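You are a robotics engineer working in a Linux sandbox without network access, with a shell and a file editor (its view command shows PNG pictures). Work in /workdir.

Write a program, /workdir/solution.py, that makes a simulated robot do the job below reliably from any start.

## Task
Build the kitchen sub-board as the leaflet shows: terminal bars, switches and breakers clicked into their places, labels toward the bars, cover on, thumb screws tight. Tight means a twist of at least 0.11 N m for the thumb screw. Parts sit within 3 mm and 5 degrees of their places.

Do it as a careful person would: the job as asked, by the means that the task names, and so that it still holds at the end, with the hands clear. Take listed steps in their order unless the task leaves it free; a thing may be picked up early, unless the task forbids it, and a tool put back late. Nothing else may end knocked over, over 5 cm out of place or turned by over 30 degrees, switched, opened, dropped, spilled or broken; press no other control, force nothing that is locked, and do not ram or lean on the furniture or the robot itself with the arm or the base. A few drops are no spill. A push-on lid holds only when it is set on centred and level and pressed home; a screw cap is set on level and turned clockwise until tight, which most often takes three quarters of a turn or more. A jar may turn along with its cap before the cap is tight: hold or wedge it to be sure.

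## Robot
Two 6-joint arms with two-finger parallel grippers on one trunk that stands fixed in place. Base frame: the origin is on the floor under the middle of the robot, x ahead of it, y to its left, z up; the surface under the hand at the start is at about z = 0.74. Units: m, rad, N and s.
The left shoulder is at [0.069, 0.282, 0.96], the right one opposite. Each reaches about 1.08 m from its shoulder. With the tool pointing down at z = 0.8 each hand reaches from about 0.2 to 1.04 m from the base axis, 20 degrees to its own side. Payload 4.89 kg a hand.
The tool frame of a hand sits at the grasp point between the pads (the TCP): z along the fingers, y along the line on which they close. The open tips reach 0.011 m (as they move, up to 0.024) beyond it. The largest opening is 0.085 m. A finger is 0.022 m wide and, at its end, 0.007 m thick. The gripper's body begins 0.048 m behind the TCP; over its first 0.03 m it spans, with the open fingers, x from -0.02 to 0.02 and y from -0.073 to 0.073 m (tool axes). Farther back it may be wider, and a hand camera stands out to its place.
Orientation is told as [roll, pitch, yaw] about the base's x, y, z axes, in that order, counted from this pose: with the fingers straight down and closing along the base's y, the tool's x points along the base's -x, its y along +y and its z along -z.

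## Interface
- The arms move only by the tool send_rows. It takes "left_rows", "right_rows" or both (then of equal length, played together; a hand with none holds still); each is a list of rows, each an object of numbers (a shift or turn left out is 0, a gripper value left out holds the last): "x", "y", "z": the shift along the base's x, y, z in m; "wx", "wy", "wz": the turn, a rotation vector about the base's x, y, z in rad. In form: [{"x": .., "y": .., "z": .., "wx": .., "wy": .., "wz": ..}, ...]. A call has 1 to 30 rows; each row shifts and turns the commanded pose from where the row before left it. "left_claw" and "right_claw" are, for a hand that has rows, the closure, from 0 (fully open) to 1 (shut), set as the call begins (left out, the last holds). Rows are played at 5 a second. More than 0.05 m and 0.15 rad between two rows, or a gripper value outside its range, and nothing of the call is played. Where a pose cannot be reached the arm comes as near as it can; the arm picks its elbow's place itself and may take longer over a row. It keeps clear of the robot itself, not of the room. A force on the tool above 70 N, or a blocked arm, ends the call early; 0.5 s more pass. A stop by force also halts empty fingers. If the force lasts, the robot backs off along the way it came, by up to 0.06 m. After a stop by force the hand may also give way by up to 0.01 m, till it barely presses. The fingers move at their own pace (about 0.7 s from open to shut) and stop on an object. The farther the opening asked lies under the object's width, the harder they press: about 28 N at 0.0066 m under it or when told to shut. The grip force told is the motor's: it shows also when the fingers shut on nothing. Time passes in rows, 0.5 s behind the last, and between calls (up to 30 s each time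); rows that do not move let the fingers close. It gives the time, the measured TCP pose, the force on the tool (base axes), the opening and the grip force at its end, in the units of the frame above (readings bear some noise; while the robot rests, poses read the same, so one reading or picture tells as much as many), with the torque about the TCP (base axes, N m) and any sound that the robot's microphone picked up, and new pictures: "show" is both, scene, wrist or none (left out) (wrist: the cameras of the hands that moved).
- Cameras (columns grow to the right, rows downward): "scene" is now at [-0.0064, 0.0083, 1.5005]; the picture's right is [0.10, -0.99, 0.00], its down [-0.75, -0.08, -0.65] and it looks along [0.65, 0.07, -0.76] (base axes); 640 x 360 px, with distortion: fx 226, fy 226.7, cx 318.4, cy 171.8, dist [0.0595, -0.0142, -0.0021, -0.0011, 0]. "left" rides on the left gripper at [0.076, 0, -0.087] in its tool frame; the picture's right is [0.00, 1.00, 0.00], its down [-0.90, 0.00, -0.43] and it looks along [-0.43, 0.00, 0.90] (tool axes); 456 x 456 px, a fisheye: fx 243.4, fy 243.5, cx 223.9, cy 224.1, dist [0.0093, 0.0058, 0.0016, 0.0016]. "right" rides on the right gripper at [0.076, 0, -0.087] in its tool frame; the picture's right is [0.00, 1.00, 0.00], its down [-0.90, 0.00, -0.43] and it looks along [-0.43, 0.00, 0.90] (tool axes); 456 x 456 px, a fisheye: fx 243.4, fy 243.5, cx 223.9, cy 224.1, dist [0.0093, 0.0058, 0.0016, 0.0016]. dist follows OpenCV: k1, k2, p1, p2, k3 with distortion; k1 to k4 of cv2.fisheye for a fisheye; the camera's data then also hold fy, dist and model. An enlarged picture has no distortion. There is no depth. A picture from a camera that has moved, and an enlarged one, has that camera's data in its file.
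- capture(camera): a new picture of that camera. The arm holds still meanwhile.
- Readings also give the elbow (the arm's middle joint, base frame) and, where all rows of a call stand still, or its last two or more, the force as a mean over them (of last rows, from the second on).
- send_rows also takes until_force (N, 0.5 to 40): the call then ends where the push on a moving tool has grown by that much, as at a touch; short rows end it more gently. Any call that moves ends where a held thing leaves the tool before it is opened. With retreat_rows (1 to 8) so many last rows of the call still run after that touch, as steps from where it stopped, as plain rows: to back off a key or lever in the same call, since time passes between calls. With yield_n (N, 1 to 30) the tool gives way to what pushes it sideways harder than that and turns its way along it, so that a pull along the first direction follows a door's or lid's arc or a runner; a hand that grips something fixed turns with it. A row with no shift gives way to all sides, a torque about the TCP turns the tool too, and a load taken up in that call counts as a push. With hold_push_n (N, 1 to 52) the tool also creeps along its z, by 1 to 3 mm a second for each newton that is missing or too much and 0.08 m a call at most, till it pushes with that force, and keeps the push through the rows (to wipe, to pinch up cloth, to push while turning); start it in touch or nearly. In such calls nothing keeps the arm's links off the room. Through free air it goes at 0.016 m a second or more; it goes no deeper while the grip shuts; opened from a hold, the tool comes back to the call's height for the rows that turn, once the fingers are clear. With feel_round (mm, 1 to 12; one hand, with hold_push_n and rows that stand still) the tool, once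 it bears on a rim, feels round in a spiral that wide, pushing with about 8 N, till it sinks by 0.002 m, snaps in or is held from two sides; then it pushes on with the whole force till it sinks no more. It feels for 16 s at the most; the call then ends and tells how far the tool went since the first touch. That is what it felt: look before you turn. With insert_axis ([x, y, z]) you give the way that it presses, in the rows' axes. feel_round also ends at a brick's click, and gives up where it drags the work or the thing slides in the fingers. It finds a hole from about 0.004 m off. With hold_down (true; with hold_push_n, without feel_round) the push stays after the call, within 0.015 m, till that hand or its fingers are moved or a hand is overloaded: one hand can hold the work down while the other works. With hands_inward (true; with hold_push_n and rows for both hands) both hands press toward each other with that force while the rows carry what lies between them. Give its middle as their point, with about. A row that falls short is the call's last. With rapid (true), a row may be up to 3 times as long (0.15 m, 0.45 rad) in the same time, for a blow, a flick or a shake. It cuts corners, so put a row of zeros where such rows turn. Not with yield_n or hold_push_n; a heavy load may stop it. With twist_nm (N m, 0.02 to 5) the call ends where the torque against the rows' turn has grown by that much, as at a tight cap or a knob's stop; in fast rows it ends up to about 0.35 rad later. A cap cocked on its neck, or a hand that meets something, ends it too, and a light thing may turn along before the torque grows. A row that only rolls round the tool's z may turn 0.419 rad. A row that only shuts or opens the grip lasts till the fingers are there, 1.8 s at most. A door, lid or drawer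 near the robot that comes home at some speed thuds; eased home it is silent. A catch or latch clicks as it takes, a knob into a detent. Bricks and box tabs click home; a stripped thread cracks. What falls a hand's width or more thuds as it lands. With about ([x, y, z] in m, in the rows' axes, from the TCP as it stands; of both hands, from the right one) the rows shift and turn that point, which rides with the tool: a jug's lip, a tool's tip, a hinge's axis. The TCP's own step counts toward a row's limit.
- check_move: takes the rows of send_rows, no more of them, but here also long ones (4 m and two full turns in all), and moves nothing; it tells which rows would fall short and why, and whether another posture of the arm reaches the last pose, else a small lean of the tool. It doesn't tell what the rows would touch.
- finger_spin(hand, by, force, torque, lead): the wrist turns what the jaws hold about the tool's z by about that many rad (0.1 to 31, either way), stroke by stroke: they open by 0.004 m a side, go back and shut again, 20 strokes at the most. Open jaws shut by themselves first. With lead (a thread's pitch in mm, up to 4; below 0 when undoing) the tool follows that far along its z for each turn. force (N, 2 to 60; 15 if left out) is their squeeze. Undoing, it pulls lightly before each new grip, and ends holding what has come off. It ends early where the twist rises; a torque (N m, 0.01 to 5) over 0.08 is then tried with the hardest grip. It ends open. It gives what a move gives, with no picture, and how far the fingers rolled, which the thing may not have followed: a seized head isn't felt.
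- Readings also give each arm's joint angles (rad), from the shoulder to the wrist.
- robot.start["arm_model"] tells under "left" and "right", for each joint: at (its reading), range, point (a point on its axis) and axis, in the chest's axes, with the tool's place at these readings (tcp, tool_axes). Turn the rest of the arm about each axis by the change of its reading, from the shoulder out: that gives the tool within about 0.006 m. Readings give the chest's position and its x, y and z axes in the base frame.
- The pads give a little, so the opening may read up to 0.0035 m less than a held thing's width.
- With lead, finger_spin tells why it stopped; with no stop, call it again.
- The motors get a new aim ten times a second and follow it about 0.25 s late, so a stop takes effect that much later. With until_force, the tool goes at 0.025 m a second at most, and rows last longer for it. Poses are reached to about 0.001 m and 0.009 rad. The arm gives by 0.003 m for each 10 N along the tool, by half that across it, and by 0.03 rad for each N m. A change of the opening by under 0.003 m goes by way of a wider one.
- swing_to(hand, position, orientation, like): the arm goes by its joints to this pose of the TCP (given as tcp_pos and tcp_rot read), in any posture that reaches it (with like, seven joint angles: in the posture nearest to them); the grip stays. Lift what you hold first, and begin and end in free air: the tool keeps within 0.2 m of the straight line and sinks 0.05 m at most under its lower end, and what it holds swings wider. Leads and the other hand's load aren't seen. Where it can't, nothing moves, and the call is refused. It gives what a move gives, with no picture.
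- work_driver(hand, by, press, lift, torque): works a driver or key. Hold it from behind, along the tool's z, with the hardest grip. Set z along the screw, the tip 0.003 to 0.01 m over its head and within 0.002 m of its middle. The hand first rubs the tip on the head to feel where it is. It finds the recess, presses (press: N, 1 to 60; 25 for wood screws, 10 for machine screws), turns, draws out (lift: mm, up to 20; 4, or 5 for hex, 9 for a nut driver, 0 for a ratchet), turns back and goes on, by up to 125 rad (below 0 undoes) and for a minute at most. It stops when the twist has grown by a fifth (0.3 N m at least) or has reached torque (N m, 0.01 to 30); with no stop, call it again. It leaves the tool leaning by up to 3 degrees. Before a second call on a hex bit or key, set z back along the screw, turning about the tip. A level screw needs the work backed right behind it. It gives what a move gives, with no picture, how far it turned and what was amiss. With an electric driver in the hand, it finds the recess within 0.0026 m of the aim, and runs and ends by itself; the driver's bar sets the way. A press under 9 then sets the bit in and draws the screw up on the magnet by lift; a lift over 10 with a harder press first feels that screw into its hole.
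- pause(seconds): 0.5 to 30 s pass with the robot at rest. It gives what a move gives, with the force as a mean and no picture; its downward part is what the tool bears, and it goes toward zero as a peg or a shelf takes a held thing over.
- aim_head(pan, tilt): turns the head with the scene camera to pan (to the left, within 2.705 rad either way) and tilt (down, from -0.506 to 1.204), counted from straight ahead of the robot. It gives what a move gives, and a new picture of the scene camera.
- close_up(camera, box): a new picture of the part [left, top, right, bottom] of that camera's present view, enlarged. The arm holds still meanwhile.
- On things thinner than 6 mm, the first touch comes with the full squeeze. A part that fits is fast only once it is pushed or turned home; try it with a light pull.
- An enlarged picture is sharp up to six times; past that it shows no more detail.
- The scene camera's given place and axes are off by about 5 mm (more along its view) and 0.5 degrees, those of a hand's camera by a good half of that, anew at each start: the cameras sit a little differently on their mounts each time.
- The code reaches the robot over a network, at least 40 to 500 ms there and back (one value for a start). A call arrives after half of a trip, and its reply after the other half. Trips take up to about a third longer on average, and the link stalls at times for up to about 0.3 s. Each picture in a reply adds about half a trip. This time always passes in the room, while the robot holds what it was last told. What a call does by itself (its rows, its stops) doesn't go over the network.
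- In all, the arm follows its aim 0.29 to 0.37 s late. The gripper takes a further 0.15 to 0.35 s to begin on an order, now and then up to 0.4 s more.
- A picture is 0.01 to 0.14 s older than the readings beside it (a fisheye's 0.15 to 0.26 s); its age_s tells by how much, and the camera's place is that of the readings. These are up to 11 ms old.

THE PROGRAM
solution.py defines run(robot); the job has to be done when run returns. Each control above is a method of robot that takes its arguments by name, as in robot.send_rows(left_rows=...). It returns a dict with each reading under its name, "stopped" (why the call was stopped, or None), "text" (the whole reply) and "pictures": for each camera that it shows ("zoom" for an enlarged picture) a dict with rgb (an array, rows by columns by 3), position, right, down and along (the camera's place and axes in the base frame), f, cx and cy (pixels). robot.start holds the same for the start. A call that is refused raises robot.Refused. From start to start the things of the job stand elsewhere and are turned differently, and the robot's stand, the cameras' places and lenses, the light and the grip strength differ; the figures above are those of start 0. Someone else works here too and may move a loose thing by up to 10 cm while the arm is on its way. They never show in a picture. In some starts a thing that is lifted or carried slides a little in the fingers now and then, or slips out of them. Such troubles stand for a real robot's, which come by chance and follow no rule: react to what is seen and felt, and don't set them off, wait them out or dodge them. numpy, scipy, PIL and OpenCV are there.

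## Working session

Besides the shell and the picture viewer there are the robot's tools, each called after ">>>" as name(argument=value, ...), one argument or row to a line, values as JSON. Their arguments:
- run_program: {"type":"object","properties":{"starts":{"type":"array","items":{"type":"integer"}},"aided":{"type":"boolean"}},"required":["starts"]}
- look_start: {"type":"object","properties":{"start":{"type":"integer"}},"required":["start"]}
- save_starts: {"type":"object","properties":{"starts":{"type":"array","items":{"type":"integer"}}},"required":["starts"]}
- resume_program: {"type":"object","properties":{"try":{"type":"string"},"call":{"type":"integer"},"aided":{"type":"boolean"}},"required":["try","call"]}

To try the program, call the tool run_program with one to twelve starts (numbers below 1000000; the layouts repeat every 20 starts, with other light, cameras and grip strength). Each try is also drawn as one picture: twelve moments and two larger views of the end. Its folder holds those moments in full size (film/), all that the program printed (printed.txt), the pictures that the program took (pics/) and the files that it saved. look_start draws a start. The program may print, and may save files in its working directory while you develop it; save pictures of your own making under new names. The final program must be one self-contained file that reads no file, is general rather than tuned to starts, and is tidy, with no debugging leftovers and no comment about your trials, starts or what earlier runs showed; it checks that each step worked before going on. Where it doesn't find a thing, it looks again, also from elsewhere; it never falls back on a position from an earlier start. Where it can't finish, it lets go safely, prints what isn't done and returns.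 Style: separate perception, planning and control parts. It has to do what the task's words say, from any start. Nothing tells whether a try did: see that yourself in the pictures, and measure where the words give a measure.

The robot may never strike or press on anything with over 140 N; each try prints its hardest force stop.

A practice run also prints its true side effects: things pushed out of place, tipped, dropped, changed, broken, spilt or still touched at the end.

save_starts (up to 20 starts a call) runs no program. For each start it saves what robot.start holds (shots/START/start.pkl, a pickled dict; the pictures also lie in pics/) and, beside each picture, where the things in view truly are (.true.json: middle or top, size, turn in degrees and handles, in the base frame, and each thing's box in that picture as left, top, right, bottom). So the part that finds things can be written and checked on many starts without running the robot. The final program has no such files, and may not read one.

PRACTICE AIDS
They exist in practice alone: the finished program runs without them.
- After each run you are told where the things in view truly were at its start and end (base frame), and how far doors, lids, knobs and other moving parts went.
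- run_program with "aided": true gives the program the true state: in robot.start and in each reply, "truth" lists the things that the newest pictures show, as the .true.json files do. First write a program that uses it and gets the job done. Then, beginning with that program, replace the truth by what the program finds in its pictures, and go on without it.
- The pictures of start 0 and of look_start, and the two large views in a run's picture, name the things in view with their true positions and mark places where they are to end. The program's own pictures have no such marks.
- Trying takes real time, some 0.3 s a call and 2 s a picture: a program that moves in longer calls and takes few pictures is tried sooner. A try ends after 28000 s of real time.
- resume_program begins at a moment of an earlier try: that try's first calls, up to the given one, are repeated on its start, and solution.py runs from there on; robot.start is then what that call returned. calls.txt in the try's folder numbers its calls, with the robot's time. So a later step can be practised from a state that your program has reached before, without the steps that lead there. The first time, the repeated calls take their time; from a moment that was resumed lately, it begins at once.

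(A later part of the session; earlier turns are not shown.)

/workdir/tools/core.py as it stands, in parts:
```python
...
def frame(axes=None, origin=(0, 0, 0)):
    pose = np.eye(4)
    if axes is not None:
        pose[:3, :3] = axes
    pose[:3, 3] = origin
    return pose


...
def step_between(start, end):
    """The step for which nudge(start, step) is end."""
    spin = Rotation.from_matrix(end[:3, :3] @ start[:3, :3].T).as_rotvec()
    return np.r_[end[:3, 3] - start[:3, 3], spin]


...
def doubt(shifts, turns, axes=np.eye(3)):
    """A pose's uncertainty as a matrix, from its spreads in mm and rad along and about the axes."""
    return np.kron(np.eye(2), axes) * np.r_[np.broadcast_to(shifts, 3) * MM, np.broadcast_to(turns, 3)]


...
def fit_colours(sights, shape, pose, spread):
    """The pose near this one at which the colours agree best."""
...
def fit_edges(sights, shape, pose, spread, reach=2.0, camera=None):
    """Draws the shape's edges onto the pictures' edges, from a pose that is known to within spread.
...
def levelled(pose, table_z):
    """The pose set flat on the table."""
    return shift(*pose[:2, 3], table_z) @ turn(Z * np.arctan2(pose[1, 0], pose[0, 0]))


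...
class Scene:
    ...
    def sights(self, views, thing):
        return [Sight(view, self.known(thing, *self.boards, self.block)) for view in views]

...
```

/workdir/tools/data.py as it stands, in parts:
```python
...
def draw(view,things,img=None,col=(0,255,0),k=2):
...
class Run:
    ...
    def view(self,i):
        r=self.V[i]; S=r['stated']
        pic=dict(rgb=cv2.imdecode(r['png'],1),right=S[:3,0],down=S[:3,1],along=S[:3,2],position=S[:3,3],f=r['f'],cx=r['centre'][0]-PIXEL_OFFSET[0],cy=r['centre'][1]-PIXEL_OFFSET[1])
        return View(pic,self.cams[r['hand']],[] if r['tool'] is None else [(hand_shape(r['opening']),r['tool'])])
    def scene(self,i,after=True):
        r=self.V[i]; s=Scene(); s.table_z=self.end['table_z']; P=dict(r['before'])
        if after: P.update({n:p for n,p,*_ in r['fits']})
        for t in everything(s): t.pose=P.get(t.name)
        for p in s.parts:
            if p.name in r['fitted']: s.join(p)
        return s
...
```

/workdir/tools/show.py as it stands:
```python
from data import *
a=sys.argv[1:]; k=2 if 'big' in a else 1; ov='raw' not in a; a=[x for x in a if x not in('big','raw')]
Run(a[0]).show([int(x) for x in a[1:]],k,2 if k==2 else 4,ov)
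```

```bash
cd /workdir; tail -1 runs/014_start205/log.txt; tail -1 runs/014_start216/log.txt; grep " cal " runs/014_start2*/log.txt | cut -c5-150 | head -6; awk '/== fitting the hob/,/== fitting the socket/' runs/014_start205/log.txt | grep -v "\*\*\|claw\|back box" | cut -c1-135 | head -120
```

```text
501  1228 cpu 339 wall 1572
259   677 cpu 243 wall 804
/014_start205/log.txt: 35   106   cal True 6 [-0.4 0.8 0.5 -2.0 -1.1 4.4] [497.3 -1.3 775.2] y107.3 t0.0 | true d[0.3 -0.3 0.2] y107 t0
/014_start205/log.txt: 48   150   cal True 6 [-0.6 -0.9 1.6 -3.7 0.4 -2.0] [497.7 -1.0 774.0] y107.5 t0.0 | true d[0.7 0.0 -1.0] y107 t0
/014_start216/log.txt: 35    96   cal True 6 [2.4 1.3 -0.2 0.4 -0.5 2.0] [576.6 60.4 775.5] y-87.9 t0.0 | true d[-0.4 -0.6 0.5] y-88 t0
/014_start216/log.txt: 48   135   cal False 6 [0.0 0.0 0.0 0.0 0.0 0.0] [576.6 60.4 775.5] y-87.9 t0.0 | true d[-0.4 -0.6 0.5] y-88 t0
/014_start216/log.txt: 78   209   cal False 6 [0.0 0.0 0.0 0.0 0.0 0.0] [576.8 60.6 775.4] y-88.0 t0.0 | true d[-0.2 -0.4 0.4] y-88 t0
/014_start216/log.txt:108   282   cal False 6 [0.0 0.0 0.0 0.0 0.0 0.0] [576.9 60.6 775.6] y-88.0 t0.0 | true d[-0.1 -0.4 0.6] y-88 t0
151   434 == fitting the hob breaker
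151   434   plan right seat w45/59 tcp [0 0 69] z [0.00 0.00 -1.00] lean 0.00/0.00 roll -1.6/1.3 3s
156   454   see hob break v52 e0.93 c0.71 s1.0 [594.7 -307.1 784.0] y-92.0 t0.1 | true d[0.7 -0.1 -3.0] y-92 t0
158   456   see hob break v53 e0.96 c0.70 s1.0 [594.7 -307.4 784.1] y-91.7 t0.1 | true d[0.7 -0.4 -2.9] y-92 t0
159   458     r 2 {'until_force': 4} [595.1 -308.1 847.1] F [-0 0 1] Tz 0.00 w58.4 g0  
160   461     r 7 {'until_force': 4} [596.2 -308.5 815.9] F [0 -0 0] Tz 0.01 w58.4 g0  
162   465     r 6 {'until_force': 8} [595.2 -308.0 841.4] F [1 -0 -1] Tz -0.02 w44.9 g21  
166   480   see hob break v54 e0.96 c0.67 s0.9 [508.0 9.2 902.7] y107.6 t0.6 | true d[-0.0 0.2 -3.3] y108 t0
166   480   held True [-0.2 -0.0 -0.1] [4 -0 -2]
169   489     r 19 {'until_force': 4} [507.7 13.1 842.5] F [-1 -0 -1] Tz -0.01 w44.9 g21  
170   489   see hob break v56 e0.57 c0.42 s0.9 [508.1 11.2 810.8] y107.5 t0.7 | true d[0.1 -0.8 -2.2] y108 t0
170   489   held True [0.4 0.1 -0.1] [-0 6 2]
172   494     r 2 {'until_force': 4} [507.9 12.3 843.1] F [-0 0 -2] Tz 0.02 w44.9 g20 2: F changed by as much as was asked; th 
173   496     r 7 {'until_force': 22.0} [507.8 12.6 830.8] F [-7 -0 20] Tz -0.01 w44.9 g21  snap
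174   498     r 6 {'until_force': 5} [507.7 12.8 830.8] F [-4 -2 10] Tz -0.05 w44.9 g21  
175   500     r 2 {'until_force': 8} [507.7 12.7 830.8] F [-1 0 -2] Tz -0.01 w44.9 g21 2: F changed by as much as was asked; th 
175   500   push False [-0.8 1.1 -2.1 -6.9 -1.1 1.2]
176   501     r 3 {'until_force': 4} [507.7 12.7 831.0] F [-0 -0 0] Tz -0.04 w44.9 g21 2: F changed by as much as was asked; th 
178   503   see hob break v58 e0.45 c0.33 s0.8 [507.9 11.1 800.3] y107.6 t0.6 | true d[-0.1 0.1 -2.7] y108 t1
178   503   held False [0.0 0.0 0.0] [0 -0 -0]
178   503 !! check_load it does not sit in the fingers as it should
178   503   RECOVER
178   503   SET_DOWN
179   506     r 6 {} [508.4 11.1 933.7] F [-0 -0 -2] Tz 0.00 w44.9 g21  pop
180   506   see hob break v59 e0.95 c0.68 s0.9 [508.6 9.4 896.8] y107.5 t1.0 | true d[0.6 -0.6 -2.2] y107 t1
180   506   held True [-0.0 -0.0 4.8] [-1 -3 -1]
182   516     r 7 {'until_force': 3} [522.3 218.4 816.6] F [-0 -0 0] Tz 0.00 w44.9 g21 6: F changed by as much as was asked; th 
205   569   plan left seat w45/59 tcp [0 0 69] z [0.00 0.00 -1.00] lean 0.04/0.00 roll 0.7/2.4 0s
209   585   see hob break v68 e0.75 c0.75 s1.0 [520.5 217.0 778.1] y29.7 t1.3 | true d[-0.5 -1.0 0.1] y30 t0
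211   587   see hob break v69 e0.95 c0.80 s1.0 [520.8 217.2 776.4] y29.8 t0.9 | true d[-0.2 -0.8 -1.6] y30 t0
212   589     l 2 {'until_force': 4} [520.2 216.6 838.8] F [0 0 -0] Tz -0.01 w59.2 g0  
213   592     l 7 {'until_force': 4} [520.4 216.7 807.1] F [-0 -0 -0] Tz -0.02 w59.2 g0  
215   596     l 6 {'until_force': 8} [520.4 217.4 831.9] F [0 -0 -2] Tz 0.01 w44.9 g21  
217   602   see hob break v70 e0.87 c0.75 s0.8 [508.1 10.7 900.5] y107.4 t0.7 | true d[0.1 -0.3 -1.5] y107 t0
217   602   held True [-0.2 -0.7 0.1] [2 -5 0]
220   612     l 18 {'until_force': 4} [506.3 11.0 842.5] F [0 0 -1] Tz 0.01 w44.9 g20  
221   612   see hob break v72 e0.52 c0.41 s0.8 [506.0 11.4 811.5] y107.4 t0.8 | true d[-0.0 -0.6 -1.5] y107 t0
221   612   held True [-0.4 0.0 -0.1] [-0 -7 0]
223   617     l 2 {'until_force': 4} [506.7 11.2 842.0] F [-0 1 -1] Tz 0.01 w44.9 g21 2: F changed by as much as was asked; th 
224   619     l 7 {'until_force': 22.0} [507.3 11.4 834.9] F [1 3 -2] Tz 0.16 w44.9 g20 7: F changed by as much as was asked; th 
225   621     l 6 {'until_force': 5} [507.4 11.4 835.2] F [1 1 0] Tz 0.28 w44.9 g21 5: F changed by as much as was asked; th 
225   621   push True [-0.2 2.6 2.6 2.9 -3.4 5.8]
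229   626   see hob break v74 e0.79 c0.71 s0.6 [506.9 11.5 804.4] y107.2 t1.0 | true d[-0.1 -0.5 -1.6] y107 t1
229   626   JOIN hob breaker [2.6 0.0 2.3 2.4 -5.2 -0.3]
229   626 == fitting the oven breaker
229   626   plan right seat w45/59 tcp [0 0 69] z [0.00 0.00 -1.00] lean 0.00/0.01 roll -1.7/1.3 2s
233   645   see oven brea v75 e0.92 c0.65 s1.0 [736.6 -249.8 784.4] y-91.7 t0.2 | true d[0.6 -0.8 -2.6] y-92 t0
235   647   see oven brea v76 e0.96 c0.70 s1.0 [736.7 -249.7 784.2] y-91.7 t0.1 | true d[0.7 -0.7 -2.8] y-92 t0
236   649     r 2 {'until_force': 4} [736.5 -250.5 846.9] F [0 0 -0] Tz -0.01 w59.2 g0  
237   652     r 7 {'until_force': 4} [735.9 -250.0 813.7] F [0 0 0] Tz 0.04 w59.2 g0  
239   656     r 6 {'until_force': 8} [736.5 -250.5 839.8] F [1 0 -1] Tz 0.01 w44.7 g20  
243   671   see oven brea v77 e0.95 c0.61 s0.8 [502.4 24.4 900.8] y107.3 t0.9 | true d[0.4 0.4 -3.2] y107 t1
243   671   held True [-0.4 0.0 0.1] [4 -2 2]
246   681     r 19 {'until_force': 4} [501.5 29.2 857.2] F [1 1 -1] Tz 0.00 w44.7 g21 18: F changed by as much as was asked; t 
248   683   see oven brea v79 e0.79 c0.53 s0.8 [502.0 28.1 832.3] y107.2 t1.0 | true d[-0.0 0.1 -2.7] y107 t0
248   683   held True [0.5 -0.1 0.2] [2 11 0]
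250   688     r 5 {'until_force': 4} [502.6 29.3 856.1] F [1 0 -0] Tz 0.01 w44.7 g20 4: F changed by as much as was asked; th 
252   690   see oven brea v81 e0.78 c0.51 s0.8 [502.2 27.7 831.2] y107.3 t1.1 | true d[0.2 -0.3 -2.8] y107 t1
252   690   held True [0.1 -0.0 0.1] [1 2 0]
254   695     r 4 {'until_force': 4} [502.6 28.8 854.9] F [-0 0 -1] Tz 0.01 w44.7 g21 3: F changed by as much as was asked; th 
256   697   see oven brea v83 e0.78 c0.49 s0.8 [502.9 29.1 830.8] y107.4 t1.5 | true d[-0.1 0.1 -2.2] y107 t1
256   697   held True [-0.8 0.0 -0.4] [-1 -19 -0]
258   702     r 4 {'until_force': 4} [502.1 29.1 841.2] F [-0 0 -1] Tz -0.03 w44.7 g21  
259   702   see oven brea v85 e0.51 c0.47 s0.7 [498.6 39.8 812.8] y108.0 t20.2 | true d[-3.4 11.8 -0.2] y107 t0
259   702   held True [-25.4 -0.1 -4.7] [3 -349 -11]
261   708     r 9 {'until_force': 4} [501.0 31.3 841.4] F [0 -1 -1] Tz 0.03 w44.7 g21 4: F changed by as much as was asked; th 
263   710   see oven brea v87 e0.47 c0.48 s0.7 [499.3 36.4 816.7] y107.5 t15.8 | true d[-2.7 7.4 -3.3] y107 t2
263   710   held True [4.6 0.1 3.0] [-0 27 2]
265   715     r 7 {'until_force': 4} [500.8 31.4 847.7] F [1 -0 -1] Tz -0.01 w44.7 g20 3: F changed by as much as was asked; th 
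267   717   see oven brea v89 e0.61 c0.47 s0.8 [501.5 29.1 824.6] y107.2 t3.2 | true d[0.5 1.1 -1.4] y107 t4
267   717   held True [15.3 0.1 0.3] [-6 200 7]
269   723     r 3 {'until_force': 4} [501.2 33.9 841.0] F [-1 2 -0] Tz 0.01 w44.7 g20 3: F changed by as much as was asked; th 
271   724   see oven brea v91 e0.56 c0.47 s0.8 [501.1 33.4 816.2] y107.0 t2.0 | true d[-0.9 3.4 -2.8] y107 t6
271   724   held True [-3.7 0.3 0.4] [-5 -14 2]
272   724 !! insert it does not go into its seat
272   724   RECOVER
272   724   SET_DOWN
274   730   see oven brea v93 e0.94 c0.59 s0.8 [502.3 27.2 899.7] y107.1 t6.3 | true d[0.3 -0.8 -3.3] y107 t6
274   730   held True [8.7 -0.3 1.3] [7 124 0]
276   741     r 7 {'until_force': 3} [520.6 216.6 806.2] F [0 -1 -0] Tz 0.00 w44.7 g20 7: F changed by as much as was asked; th 
299   792   plan left seat w45/59 tcp [0 0 69] z [0.00 0.00 -1.00] lean 0.03/0.00 roll 0.7/2.4 0s
303   809   see oven brea v102 e0.93 c0.73 s1.0 [519.3 215.6 776.4] y29.9 t1.4 | true d[0.3 -0.4 -1.6] y30 t0
305   812   see oven brea v103 e0.97 c0.71 s1.0 [519.5 215.7 776.2] y30.0 t1.4 | true d[0.5 -0.3 -1.8] y30 t0
306   814     l 2 {'until_force': 4} [519.1 216.0 838.8] F [0 -0 1] Tz 0.02 w59.2 g0  
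307   816     l 7 {'until_force': 4} [518.6 216.0 807.4] F [0 -0 -0] Tz 0.00 w59.2 g0  
309   820     l 6 {'until_force': 8} [519.2 216.1 831.3] F [0 -1 -0] Tz -0.03 w45.0 g21  
311   826   see oven brea v104 e0.91 c0.65 s0.8 [503.1 25.9 901.6] y107.3 t1.6 | true d[0.1 -0.1 -2.4] y107 t0
311   826   held True [-0.1 -0.8 0.1] [2 -2 1]
314   836     l 18 {'until_force': 4} [501.9 29.1 842.1] F [0 0 -2] Tz -0.02 w45.0 g20  
315   836   see oven brea v106 e0.59 c0.39 s0.8 [501.4 29.6 811.6] y107.4 t2.0 | true d[-0.6 -0.4 -1.4] y107 t0
315   836   held True [-0.8 0.0 -0.2] [-0 -14 -3]
317   840     l 2 {'until_force': 4} [501.7 28.3 842.2] F [0 1 0] Tz 0.05 w45.0 g21 2: F changed by as much as was asked; th 
318   842     l 7 {'until_force': 22.0} [501.5 28.1 833.2] F [1 5 -2] Tz 0.19 w45.0 g20 7: F changed by as much as was asked; th 
319   844     l 6 {'until_force': 5} [501.5 28.2 833.2] F [1 0 -2] Tz 0.13 w45.0 g20 4: F changed by as much as was asked; th 
319   844   push True [-0.6 2.0 0.5 3.0 -3.2 10.7]
323   849   see oven brea v108 e0.80 c0.67 s0.6 [501.7 28.6 802.3] y107.6 t1.9 | true d[-0.3 -0.4 -1.7] y107 t1
323   849   JOIN oven breaker [2.1 0.3 -0.2 -6.4 3.6 11.1]
323   849 == fitting the socket breaker
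```

```bash
cd /workdir && awk '$1>=100 && $1<=229' runs/014_start205/log.txt | grep "back box\|JOIN\|push \|until_force': 22\|==" | grep -v "\*\*" | cut -c1-135; cd tools; python show.py 205 big 56 57 72 74
```

```text
101   314   see back box v37 e0.82 c0.79 s0.6 [496.9 -1.3 775.2] y107.3 t0.1 | true d[-0.1 -0.3 0.2] y107 t0
101   314   JOIN green terminal bar [0.3 0.5 1.1 11.0 2.8 0.4]
101   314 == fitting the main switch
113   344   see back box v41 e0.77 c0.65 s0.5 [497.9 -0.9 774.6] y107.3 t0.0 | true d[0.9 0.1 -0.4] y107 t0
117   352   see back box v43 e0.66 c0.62 s0.6 [497.5 -1.6 774.7] y107.5 t0.1 | true d[0.5 -0.6 -0.3] y107 t0
119   358     r 7 {'until_force': 22.0} [527.4 -49.6 830.0] F [0 0 -1] Tz -0.04 w44.6 g21 7: F changed by as much as was asked; th snap
120   360   push True [-0.5 0.6 -2.3 1.1 0.8 0.4]
124   365   see back box v44 e0.68 c0.65 s0.7 [497.6 -1.7 774.5] y107.5 t0.2 | true d[0.6 -0.7 -0.5] y107 t0
124   365   JOIN main switch [0.3 -0.1 -1.7 -4.5 -13.9 1.0]
124   365 == fitting the trip switch
140   410   see back box v48 e0.76 c0.60 s0.7 [497.9 -1.6 774.5] y107.4 t0.1 | true d[0.9 -0.6 -0.5] y107 t0
144   419   see back box v50 e0.61 c0.61 s0.8 [497.8 -1.4 774.2] y107.3 t0.0 | true d[0.8 -0.4 -0.8] y107 t0
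146   426     r 7 {'until_force': 22.0} [515.9 -14.1 830.0] F [0 -1 -3] Tz 0.00 w44.9 g21 7: F changed by as much as was asked; th snap
147   428   push True [-0.9 0.4 -1.8 -3.7 0.8 -2.9]
151   434   see back box v51 e0.73 c0.66 s0.8 [497.6 -1.2 774.5] y107.4 t0.1 | true d[0.6 -0.2 -0.5] y107 t0
151   434   JOIN trip switch [0.1 0.1 -1.6 -0.5 -1.8 0.6]
151   434 == fitting the hob breaker
167   480   see back box v55 e0.76 c0.61 s0.9 [497.7 -1.4 774.3] y107.4 t0.2 | true d[0.7 -0.4 -0.7] y107 t0
171   489   see back box v57 e0.67 c0.62 s0.8 [497.5 -1.7 774.4] y107.3 t0.4 | true d[0.5 -0.7 -0.6] y107 t0
173   496     r 7 {'until_force': 22.0} [507.8 12.6 830.8] F [-7 -0 20] Tz -0.01 w44.9 g21  snap
175   500   push False [-0.8 1.1 -2.1 -6.9 -1.1 1.2]
218   602   see back box v71 e0.68 c0.64 s0.9 [497.2 -2.7 775.2] y107.2 t0.3 | true d[0.2 -0.7 0.2] y107 t0
222   612   see back box v73 e0.56 c0.66 s0.8 [497.1 -3.2 775.1] y107.0 t0.4 | true d[0.1 -1.2 0.1] y107 t0
224   619     l 7 {'until_force': 22.0} [507.3 11.4 834.9] F [1 3 -2] Tz 0.16 w44.9 g20 7: F changed by as much as was asked; th 
225   621   push True [-0.2 2.6 2.6 2.9 -3.4 5.8]
229   626   see back box v74 e0.67 c0.65 s0.8 [496.9 -3.3 775.5] y107.2 t0.3 | true d[-0.1 -1.3 0.5] y107 t0
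229   626   JOIN hob breaker [2.6 0.0 2.3 2.4 -5.2 -0.3]
229   626 == fitting the oven breaker
```

View /workdir/view/a.png

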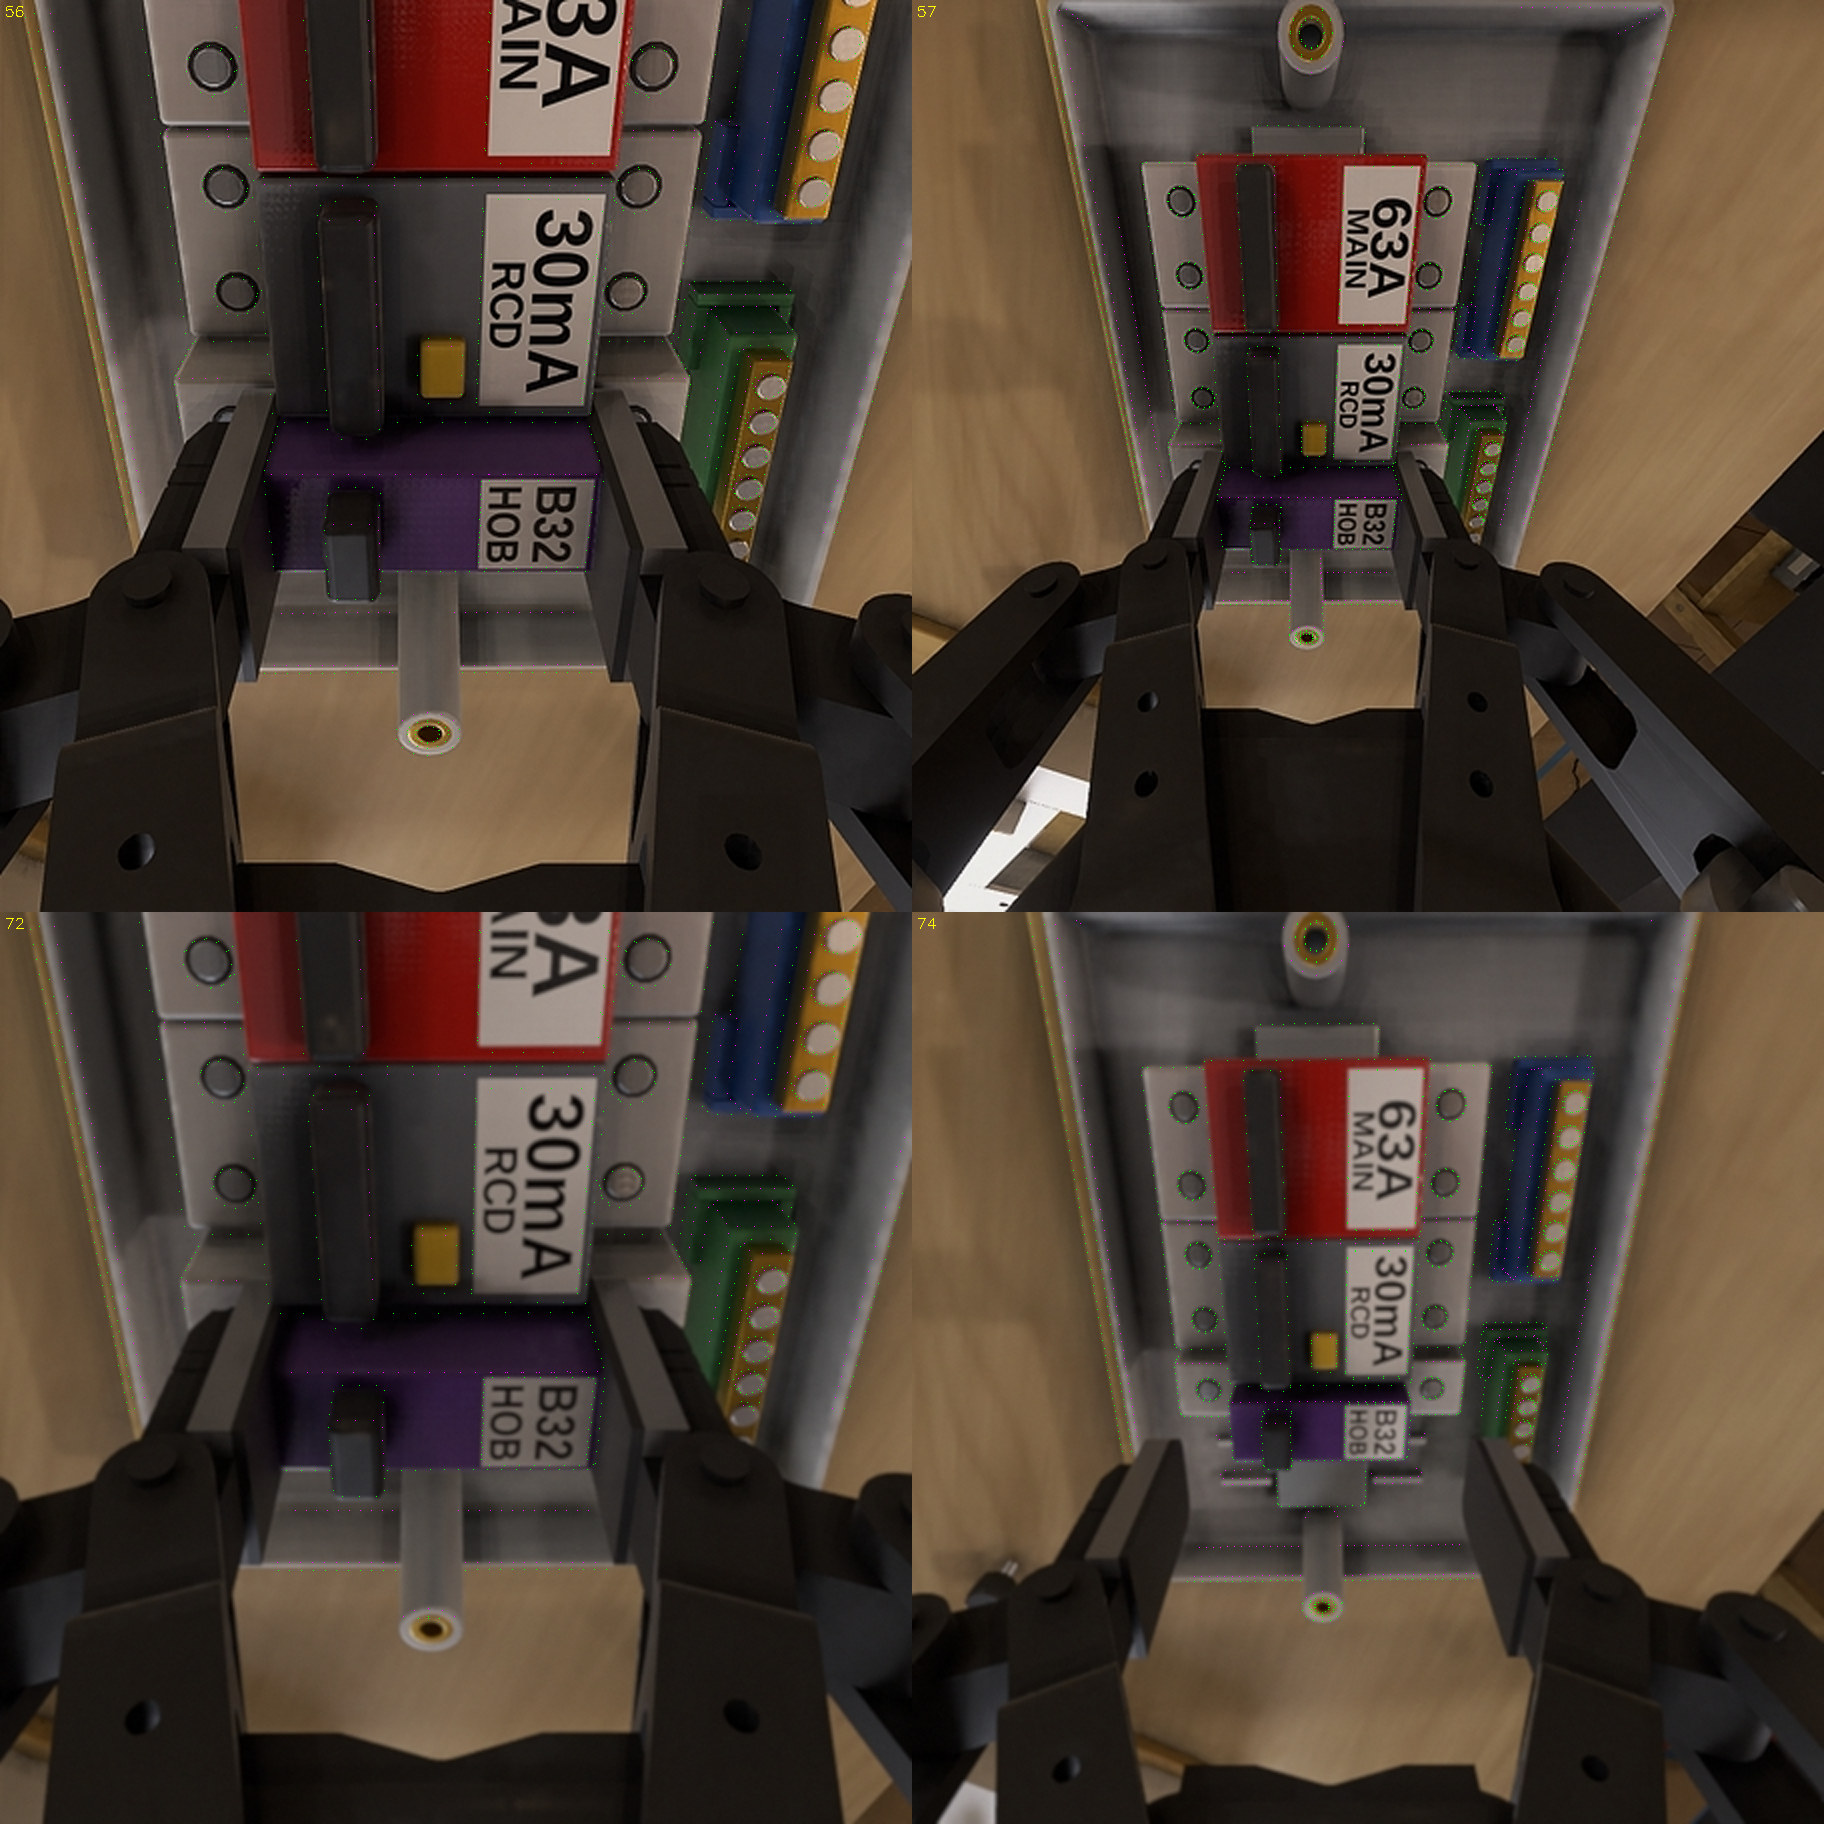

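```bash
cd /workdir && grep -c snap runs/014_start205/log.txt; grep "until_force': \(12\|22\|2[3-9]\)" runs/014_start205/log.txt | cut -c1-140; awk '/== fitting the cover/,/RECOVER/' runs/014_start205/log.txt | grep -v "\*\*" | cut -c1-135 | head -44; cd tools; cat > t3.py <<'EOF'
from data import *
R=Run('216'); idx=[i for i,v in enumerate(R.V) if 36<=v['n']<=48]; print(idx)
s=R.scene(idx[0],False); vs=[R.view(i) for i in idx]; cam=R.cams['right']; print(cam.table,R.cams['left'].table)
sg=s.sights(vs,s.box); spread=doubt((5,5,4),(0.001,0.001,0.05)); p=levelled(fit_colours(sg,s.box.shape,s.box.pose,spread),s.table_z); print(step_between(s.box.pose,p)*1e3)
for reach in(7,4,2.5,1.5):
    f=fit_edges(sg,s.box.shape,levelled(p,p[2,3]),spread,reach,cam); p=f.pose; print(f.edges,f.colours,step_between(frame(),cam.correction)*1e3,p[:3,3])
s.box.pose=p
cv2.imwrite('/workdir/view/a.png',np.vstack([np.hstack([draw(v,[s.box],k=1) for v in vs[j:j+3]]) for j in (0,3)])[...,::-1])
EOF
python t3.py
```

```text
6
 72   256     r 7 {'until_force': 12.0} [457.5 -57.0 792.6] F [-2 2 2] Tz -0.04 w14.0 g21 7: F changed by as much as was asked; th snap
 96   307     l 7 {'until_force': 12.0} [432.4 22.1 793.5] F [1 0 1] Tz 0.01 w13.7 g21 7: F changed by as much as was asked; th snap
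119   358     r 7 {'until_force': 22.0} [527.4 -49.6 830.0] F [0 0 -1] Tz -0.04 w44.6 g21 7: F changed by as much as was asked; th snap
146   426     r 7 {'until_force': 22.0} [515.9 -14.1 830.0] F [0 -1 -3] Tz 0.00 w44.9 g21 7: F changed by as much as was asked; th snap
173   496     r 7 {'until_force': 22.0} [507.8 12.6 830.8] F [-7 -0 20] Tz -0.01 w44.9 g21  snap
224   619     l 7 {'until_force': 22.0} [507.3 11.4 834.9] F [1 3 -2] Tz 0.16 w44.9 g20 7: F changed by as much as was asked; th 
318   842     l 7 {'until_force': 22.0} [501.5 28.1 833.2] F [1 5 -2] Tz 0.19 w45.0 g20 7: F changed by as much as was asked; th 
347   912     r 7 {'until_force': 22.0} [497.9 44.7 852.7] F [-0 2 0] Tz -0.01 w45.1 g21 7: F changed by as much as was asked; th snap
354   924     r 7 {'until_force': 24.2} [498.9 43.0 853.4] F [-1 1 2] Tz 0.02 w45.1 g20 7: F changed by as much as was asked; th 
360   934     r 8 {'until_force': 26.4} [498.1 42.5 852.1] F [-4 1 1] Tz 0.01 w45.1 g21 8: F changed by as much as was asked; th 
437  1131     l 7 {'until_force': 22.0} [491.8 61.9 834.0] F [-0 1 0] Tz -0.01 w44.9 g20 7: F changed by as much as was asked; th 
485  1214     l 14 {'until_force': 12.0} [461.6 -12.7 863.1] F [-1 -2 -0] Tz -0.05 w14.4 g21 8: F changed by as much as was asked; th 
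442  1138 == fitting the cover
442  1138   plan left seat w13/27 tcp [0 38 67] z [0.00 0.00 -1.00] lean 0.00/0.01 roll 1.1/-0.7 1s
444  1148     l 2 {'left_claw': 0.68} [623.5 388.7 881.6] F [0 0 -1] Tz 0.02 w27.0 g0  
445  1148   see cover v147 e0.89 c0.74 s0.9 [587.7 403.0 776.8] y-109.0 t0.8 | true d[-0.3 0.0 0.8] y-109 t0
447  1150   see cover v148 e0.86 c0.71 s0.9 [587.1 402.9 776.0] y-109.0 t0.3 | true d[-0.9 -0.1 0.0] y-109 t0
448  1152     l 2 {'until_force': 4} [622.7 390.6 832.4] F [-0 -1 -1] Tz -0.04 w27.0 g0  
449  1154     l 4 {'until_force': 4} [622.0 391.0 816.4] F [0 -1 1] Tz 0.01 w27.0 g0  
450  1156     l 3 {'left_claw': 1.0} [621.9 390.9 816.7] F [-1 -0 -0] Tz 0.02 w13.7 g21  
451  1158     l 6 {'until_force': 8} [623.0 390.4 841.9] F [0 -1 -2] Tz 0.01 w13.7 g20  
454  1168   see cover v149 e0.70 c0.68 s0.8 [497.1 -2.5 890.9] y107.1 t0.0 | true d[0.1 -0.5 0.9] y107 t1
454  1168   held True [-0.7 -0.2 1.4] [3 -18 2]
455  1168   see back box v150 e0.49 c0.48 s0.3 [498.2 -4.1 773.2] y106.3 t0.1 | true d[1.2 -2.1 -1.8] y107 t0
457  1176     l 12 {'until_force': 4} [462.0 -15.3 872.7] F [-0 -1 -1] Tz 0.00 w13.7 g20  
458  1176   see cover v151 e0.85 c0.75 s0.8 [498.4 -4.8 829.5] y106.1 t0.0 | true d[-0.6 -0.8 -0.5] y106 t1
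458  1176   held True [0.5 -0.3 1.6] [4 15 -0]
459  1176   see back box v152 e0.51 c0.66 s0.3 [498.5 -5.1 774.1] y106.2 t0.0 | true d[1.5 -3.1 -0.9] y107 t0
460  1179     l 1 {'until_force': 4} [461.7 -16.2 873.4] F [1 0 -2] Tz -0.01 w13.7 g20  
461  1181     l 12 {'until_force': 8.0} [462.2 -15.6 865.5] F [-0 -1 -3] Tz 0.01 w13.7 g21 6: F changed by as much as was asked; th 
462  1183     l 3 {'until_force': 8} [461.9 -15.0 875.4] F [-1 -1 -2] Tz 0.01 w13.7 g21  
462  1183   push False [-0.4 0.8 31.0 2.5 -2.9 0.4]
463  1184     l 1 {'until_force': 4} [462.9 -15.2 875.9] F [-0 0 -2] Tz 0.01 w13.7 g21  
464  1184   see cover v153 e0.81 c0.61 s0.8 [499.2 -3.2 833.6] y106.3 t4.7 | true d[0.2 -0.2 -0.4] y106 t5
464  1184   held True [4.6 0.7 -0.9] [-12 92 -0]
465  1184   see back box v154 e0.48 c0.59 s0.3 [498.7 -5.6 773.8] y106.6 t0.0 | true d[1.7 -3.6 -1.2] y107 t0
466  1188     l 3 {'until_force': 4} [462.7 -14.9 875.4] F [0 0 -2] Tz 0.01 w13.7 g21  
467  1188   see cover v155 e0.84 c0.65 s0.9 [499.9 -6.5 833.2] y106.7 t0.0 | true d[-0.1 -0.5 -0.8] y107 t0
467  1188   held True [-0.0 -0.0 0.1] [-0 2 0]
468  1188   see back box v156 e0.50 c0.64 s0.3 [499.0 -5.8 773.8] y106.5 t0.0 | true d[2.0 -3.8 -1.2] y107 t0
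469  1192     l 1 {'until_force': 4} [462.7 -14.8 875.2] F [0 -1 -2] Tz 0.05 w13.7 g21  
470  1194     l 13 {'until_force': 9.6} [462.5 -15.9 864.1] F [-1 -1 -2] Tz 0.01 w13.7 g21 7: F changed by as much as was asked; th 
471  1195     l 3 {'until_force': 8} [462.1 -15.1 876.6] F [-0 0 -1] Tz 0.00 w13.7 g20  
471  1195   push False [-0.4 -0.4 32.7 -3.7 -4.2 -2.0]
472  1196     l 1 {'until_force': 4} [461.8 -13.7 876.1] F [-0 0 -2] Tz 0.01 w13.7 g21  
473  1196   see cover v157 e0.78 c0.64 s0.8 [498.0 -3.5 834.0] y106.5 t5.6 | true d[-0.0 -0.5 -0.0] y107 t6
473  1196   held True [4.9 0.5 -1.5] [-11 101 1]
474  1196   see back box v158 e0.52 c0.55 s0.3 [498.7 -5.8 774.1] y106.8 t0.1 | true d[1.7 -3.8 -0.9] y107 t0
475  1200     l 3 {'until_force': 4} [462.3 -12.0 875.8] F [0 0 -3] Tz 0.01 w13.7 g21  
476  1200   see cover v159 e0.81 c0.66 s0.8 [499.2 -5.3 833.8] y107.1 t0.0 | true d[0.2 -0.3 -0.2] y107 t0
476  1200   held True [-0.1 0.0 -0.0] [1 -1 -0]
477  1200   see back box v160 e0.52 c0.65 s0.3 [499.1 -5.7 773.4] y106.3 t0.1 | true d[2.1 -3.7 -1.6] y107 t0
478  1203     l 1 {'until_force': 4} [462.2 -11.1 875.2] F [0 -0 -2] Tz 0.00 w13.7 g21  
479  1206     l 14 {'until_force': 11.2} [462.1 -12.2 866.0] F [1 -1 -2] Tz 0.00 w13.7 g21 7: F changed by as much as was asked; th 
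480  1207     l 2 {'until_force': 8} [462.4 -12.0 874.6] F [0 0 -2] Tz 0.06 w13.7 g21  
480  1207   push False [0.1 0.4 31.7 -2.9 3.0 0.9]
[16, 17, 18, 19, 20, 21]
[109.86  85.96  56.  ] [112.14  90.74  64.85]
[-7.21 -6.66  0.   -0.15 -0.38  7.99]
0.3441885979836262 0.5689763024281921 [ 2.12 -3.21  1.62 -6.93 -6.43 -1.53] [0.57 0.05 0.74]
0.38726016937716334 0.5645515257985025 [ 3.35 -3.04  2.81 -3.59 -9.82 -1.92] [0.57 0.05 0.74]
0.3887305579039598 0.5624503461918148 [  3.77  -2.76   2.62  -2.58 -10.59  -4.11] [0.57 0.05 0.74]
0.3890508086788712 0.5627916680644612 [  3.75  -2.56   2.44  -2.   -10.3   -5.41] [0.57 0.05 0.74]
```

View /workdir/view/a.png

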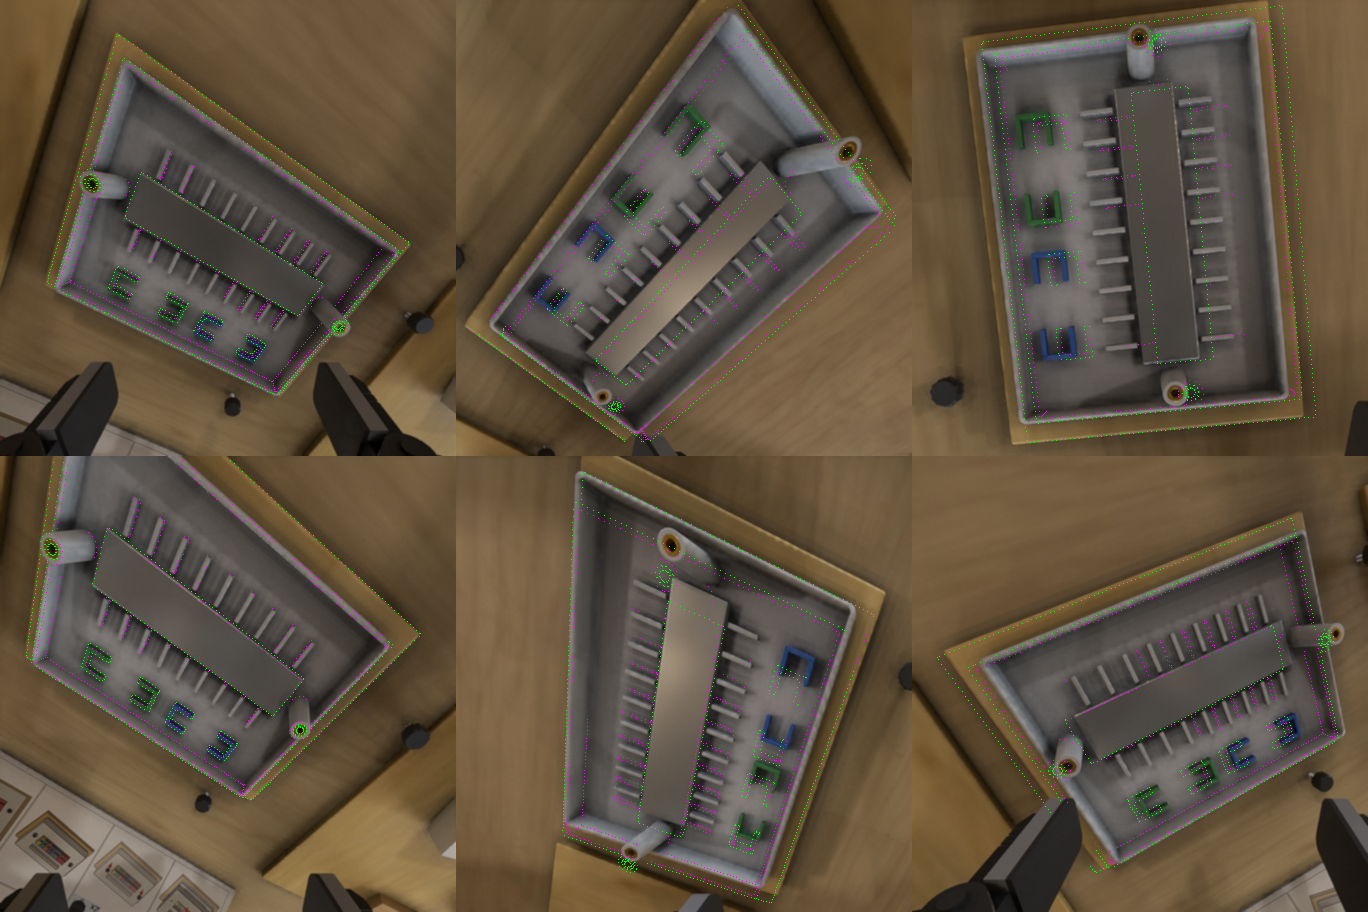

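```bash
cd /workdir/tools; python show.py 205 146 149 150 151 152 153 154 148
```

```text
(no output)
```

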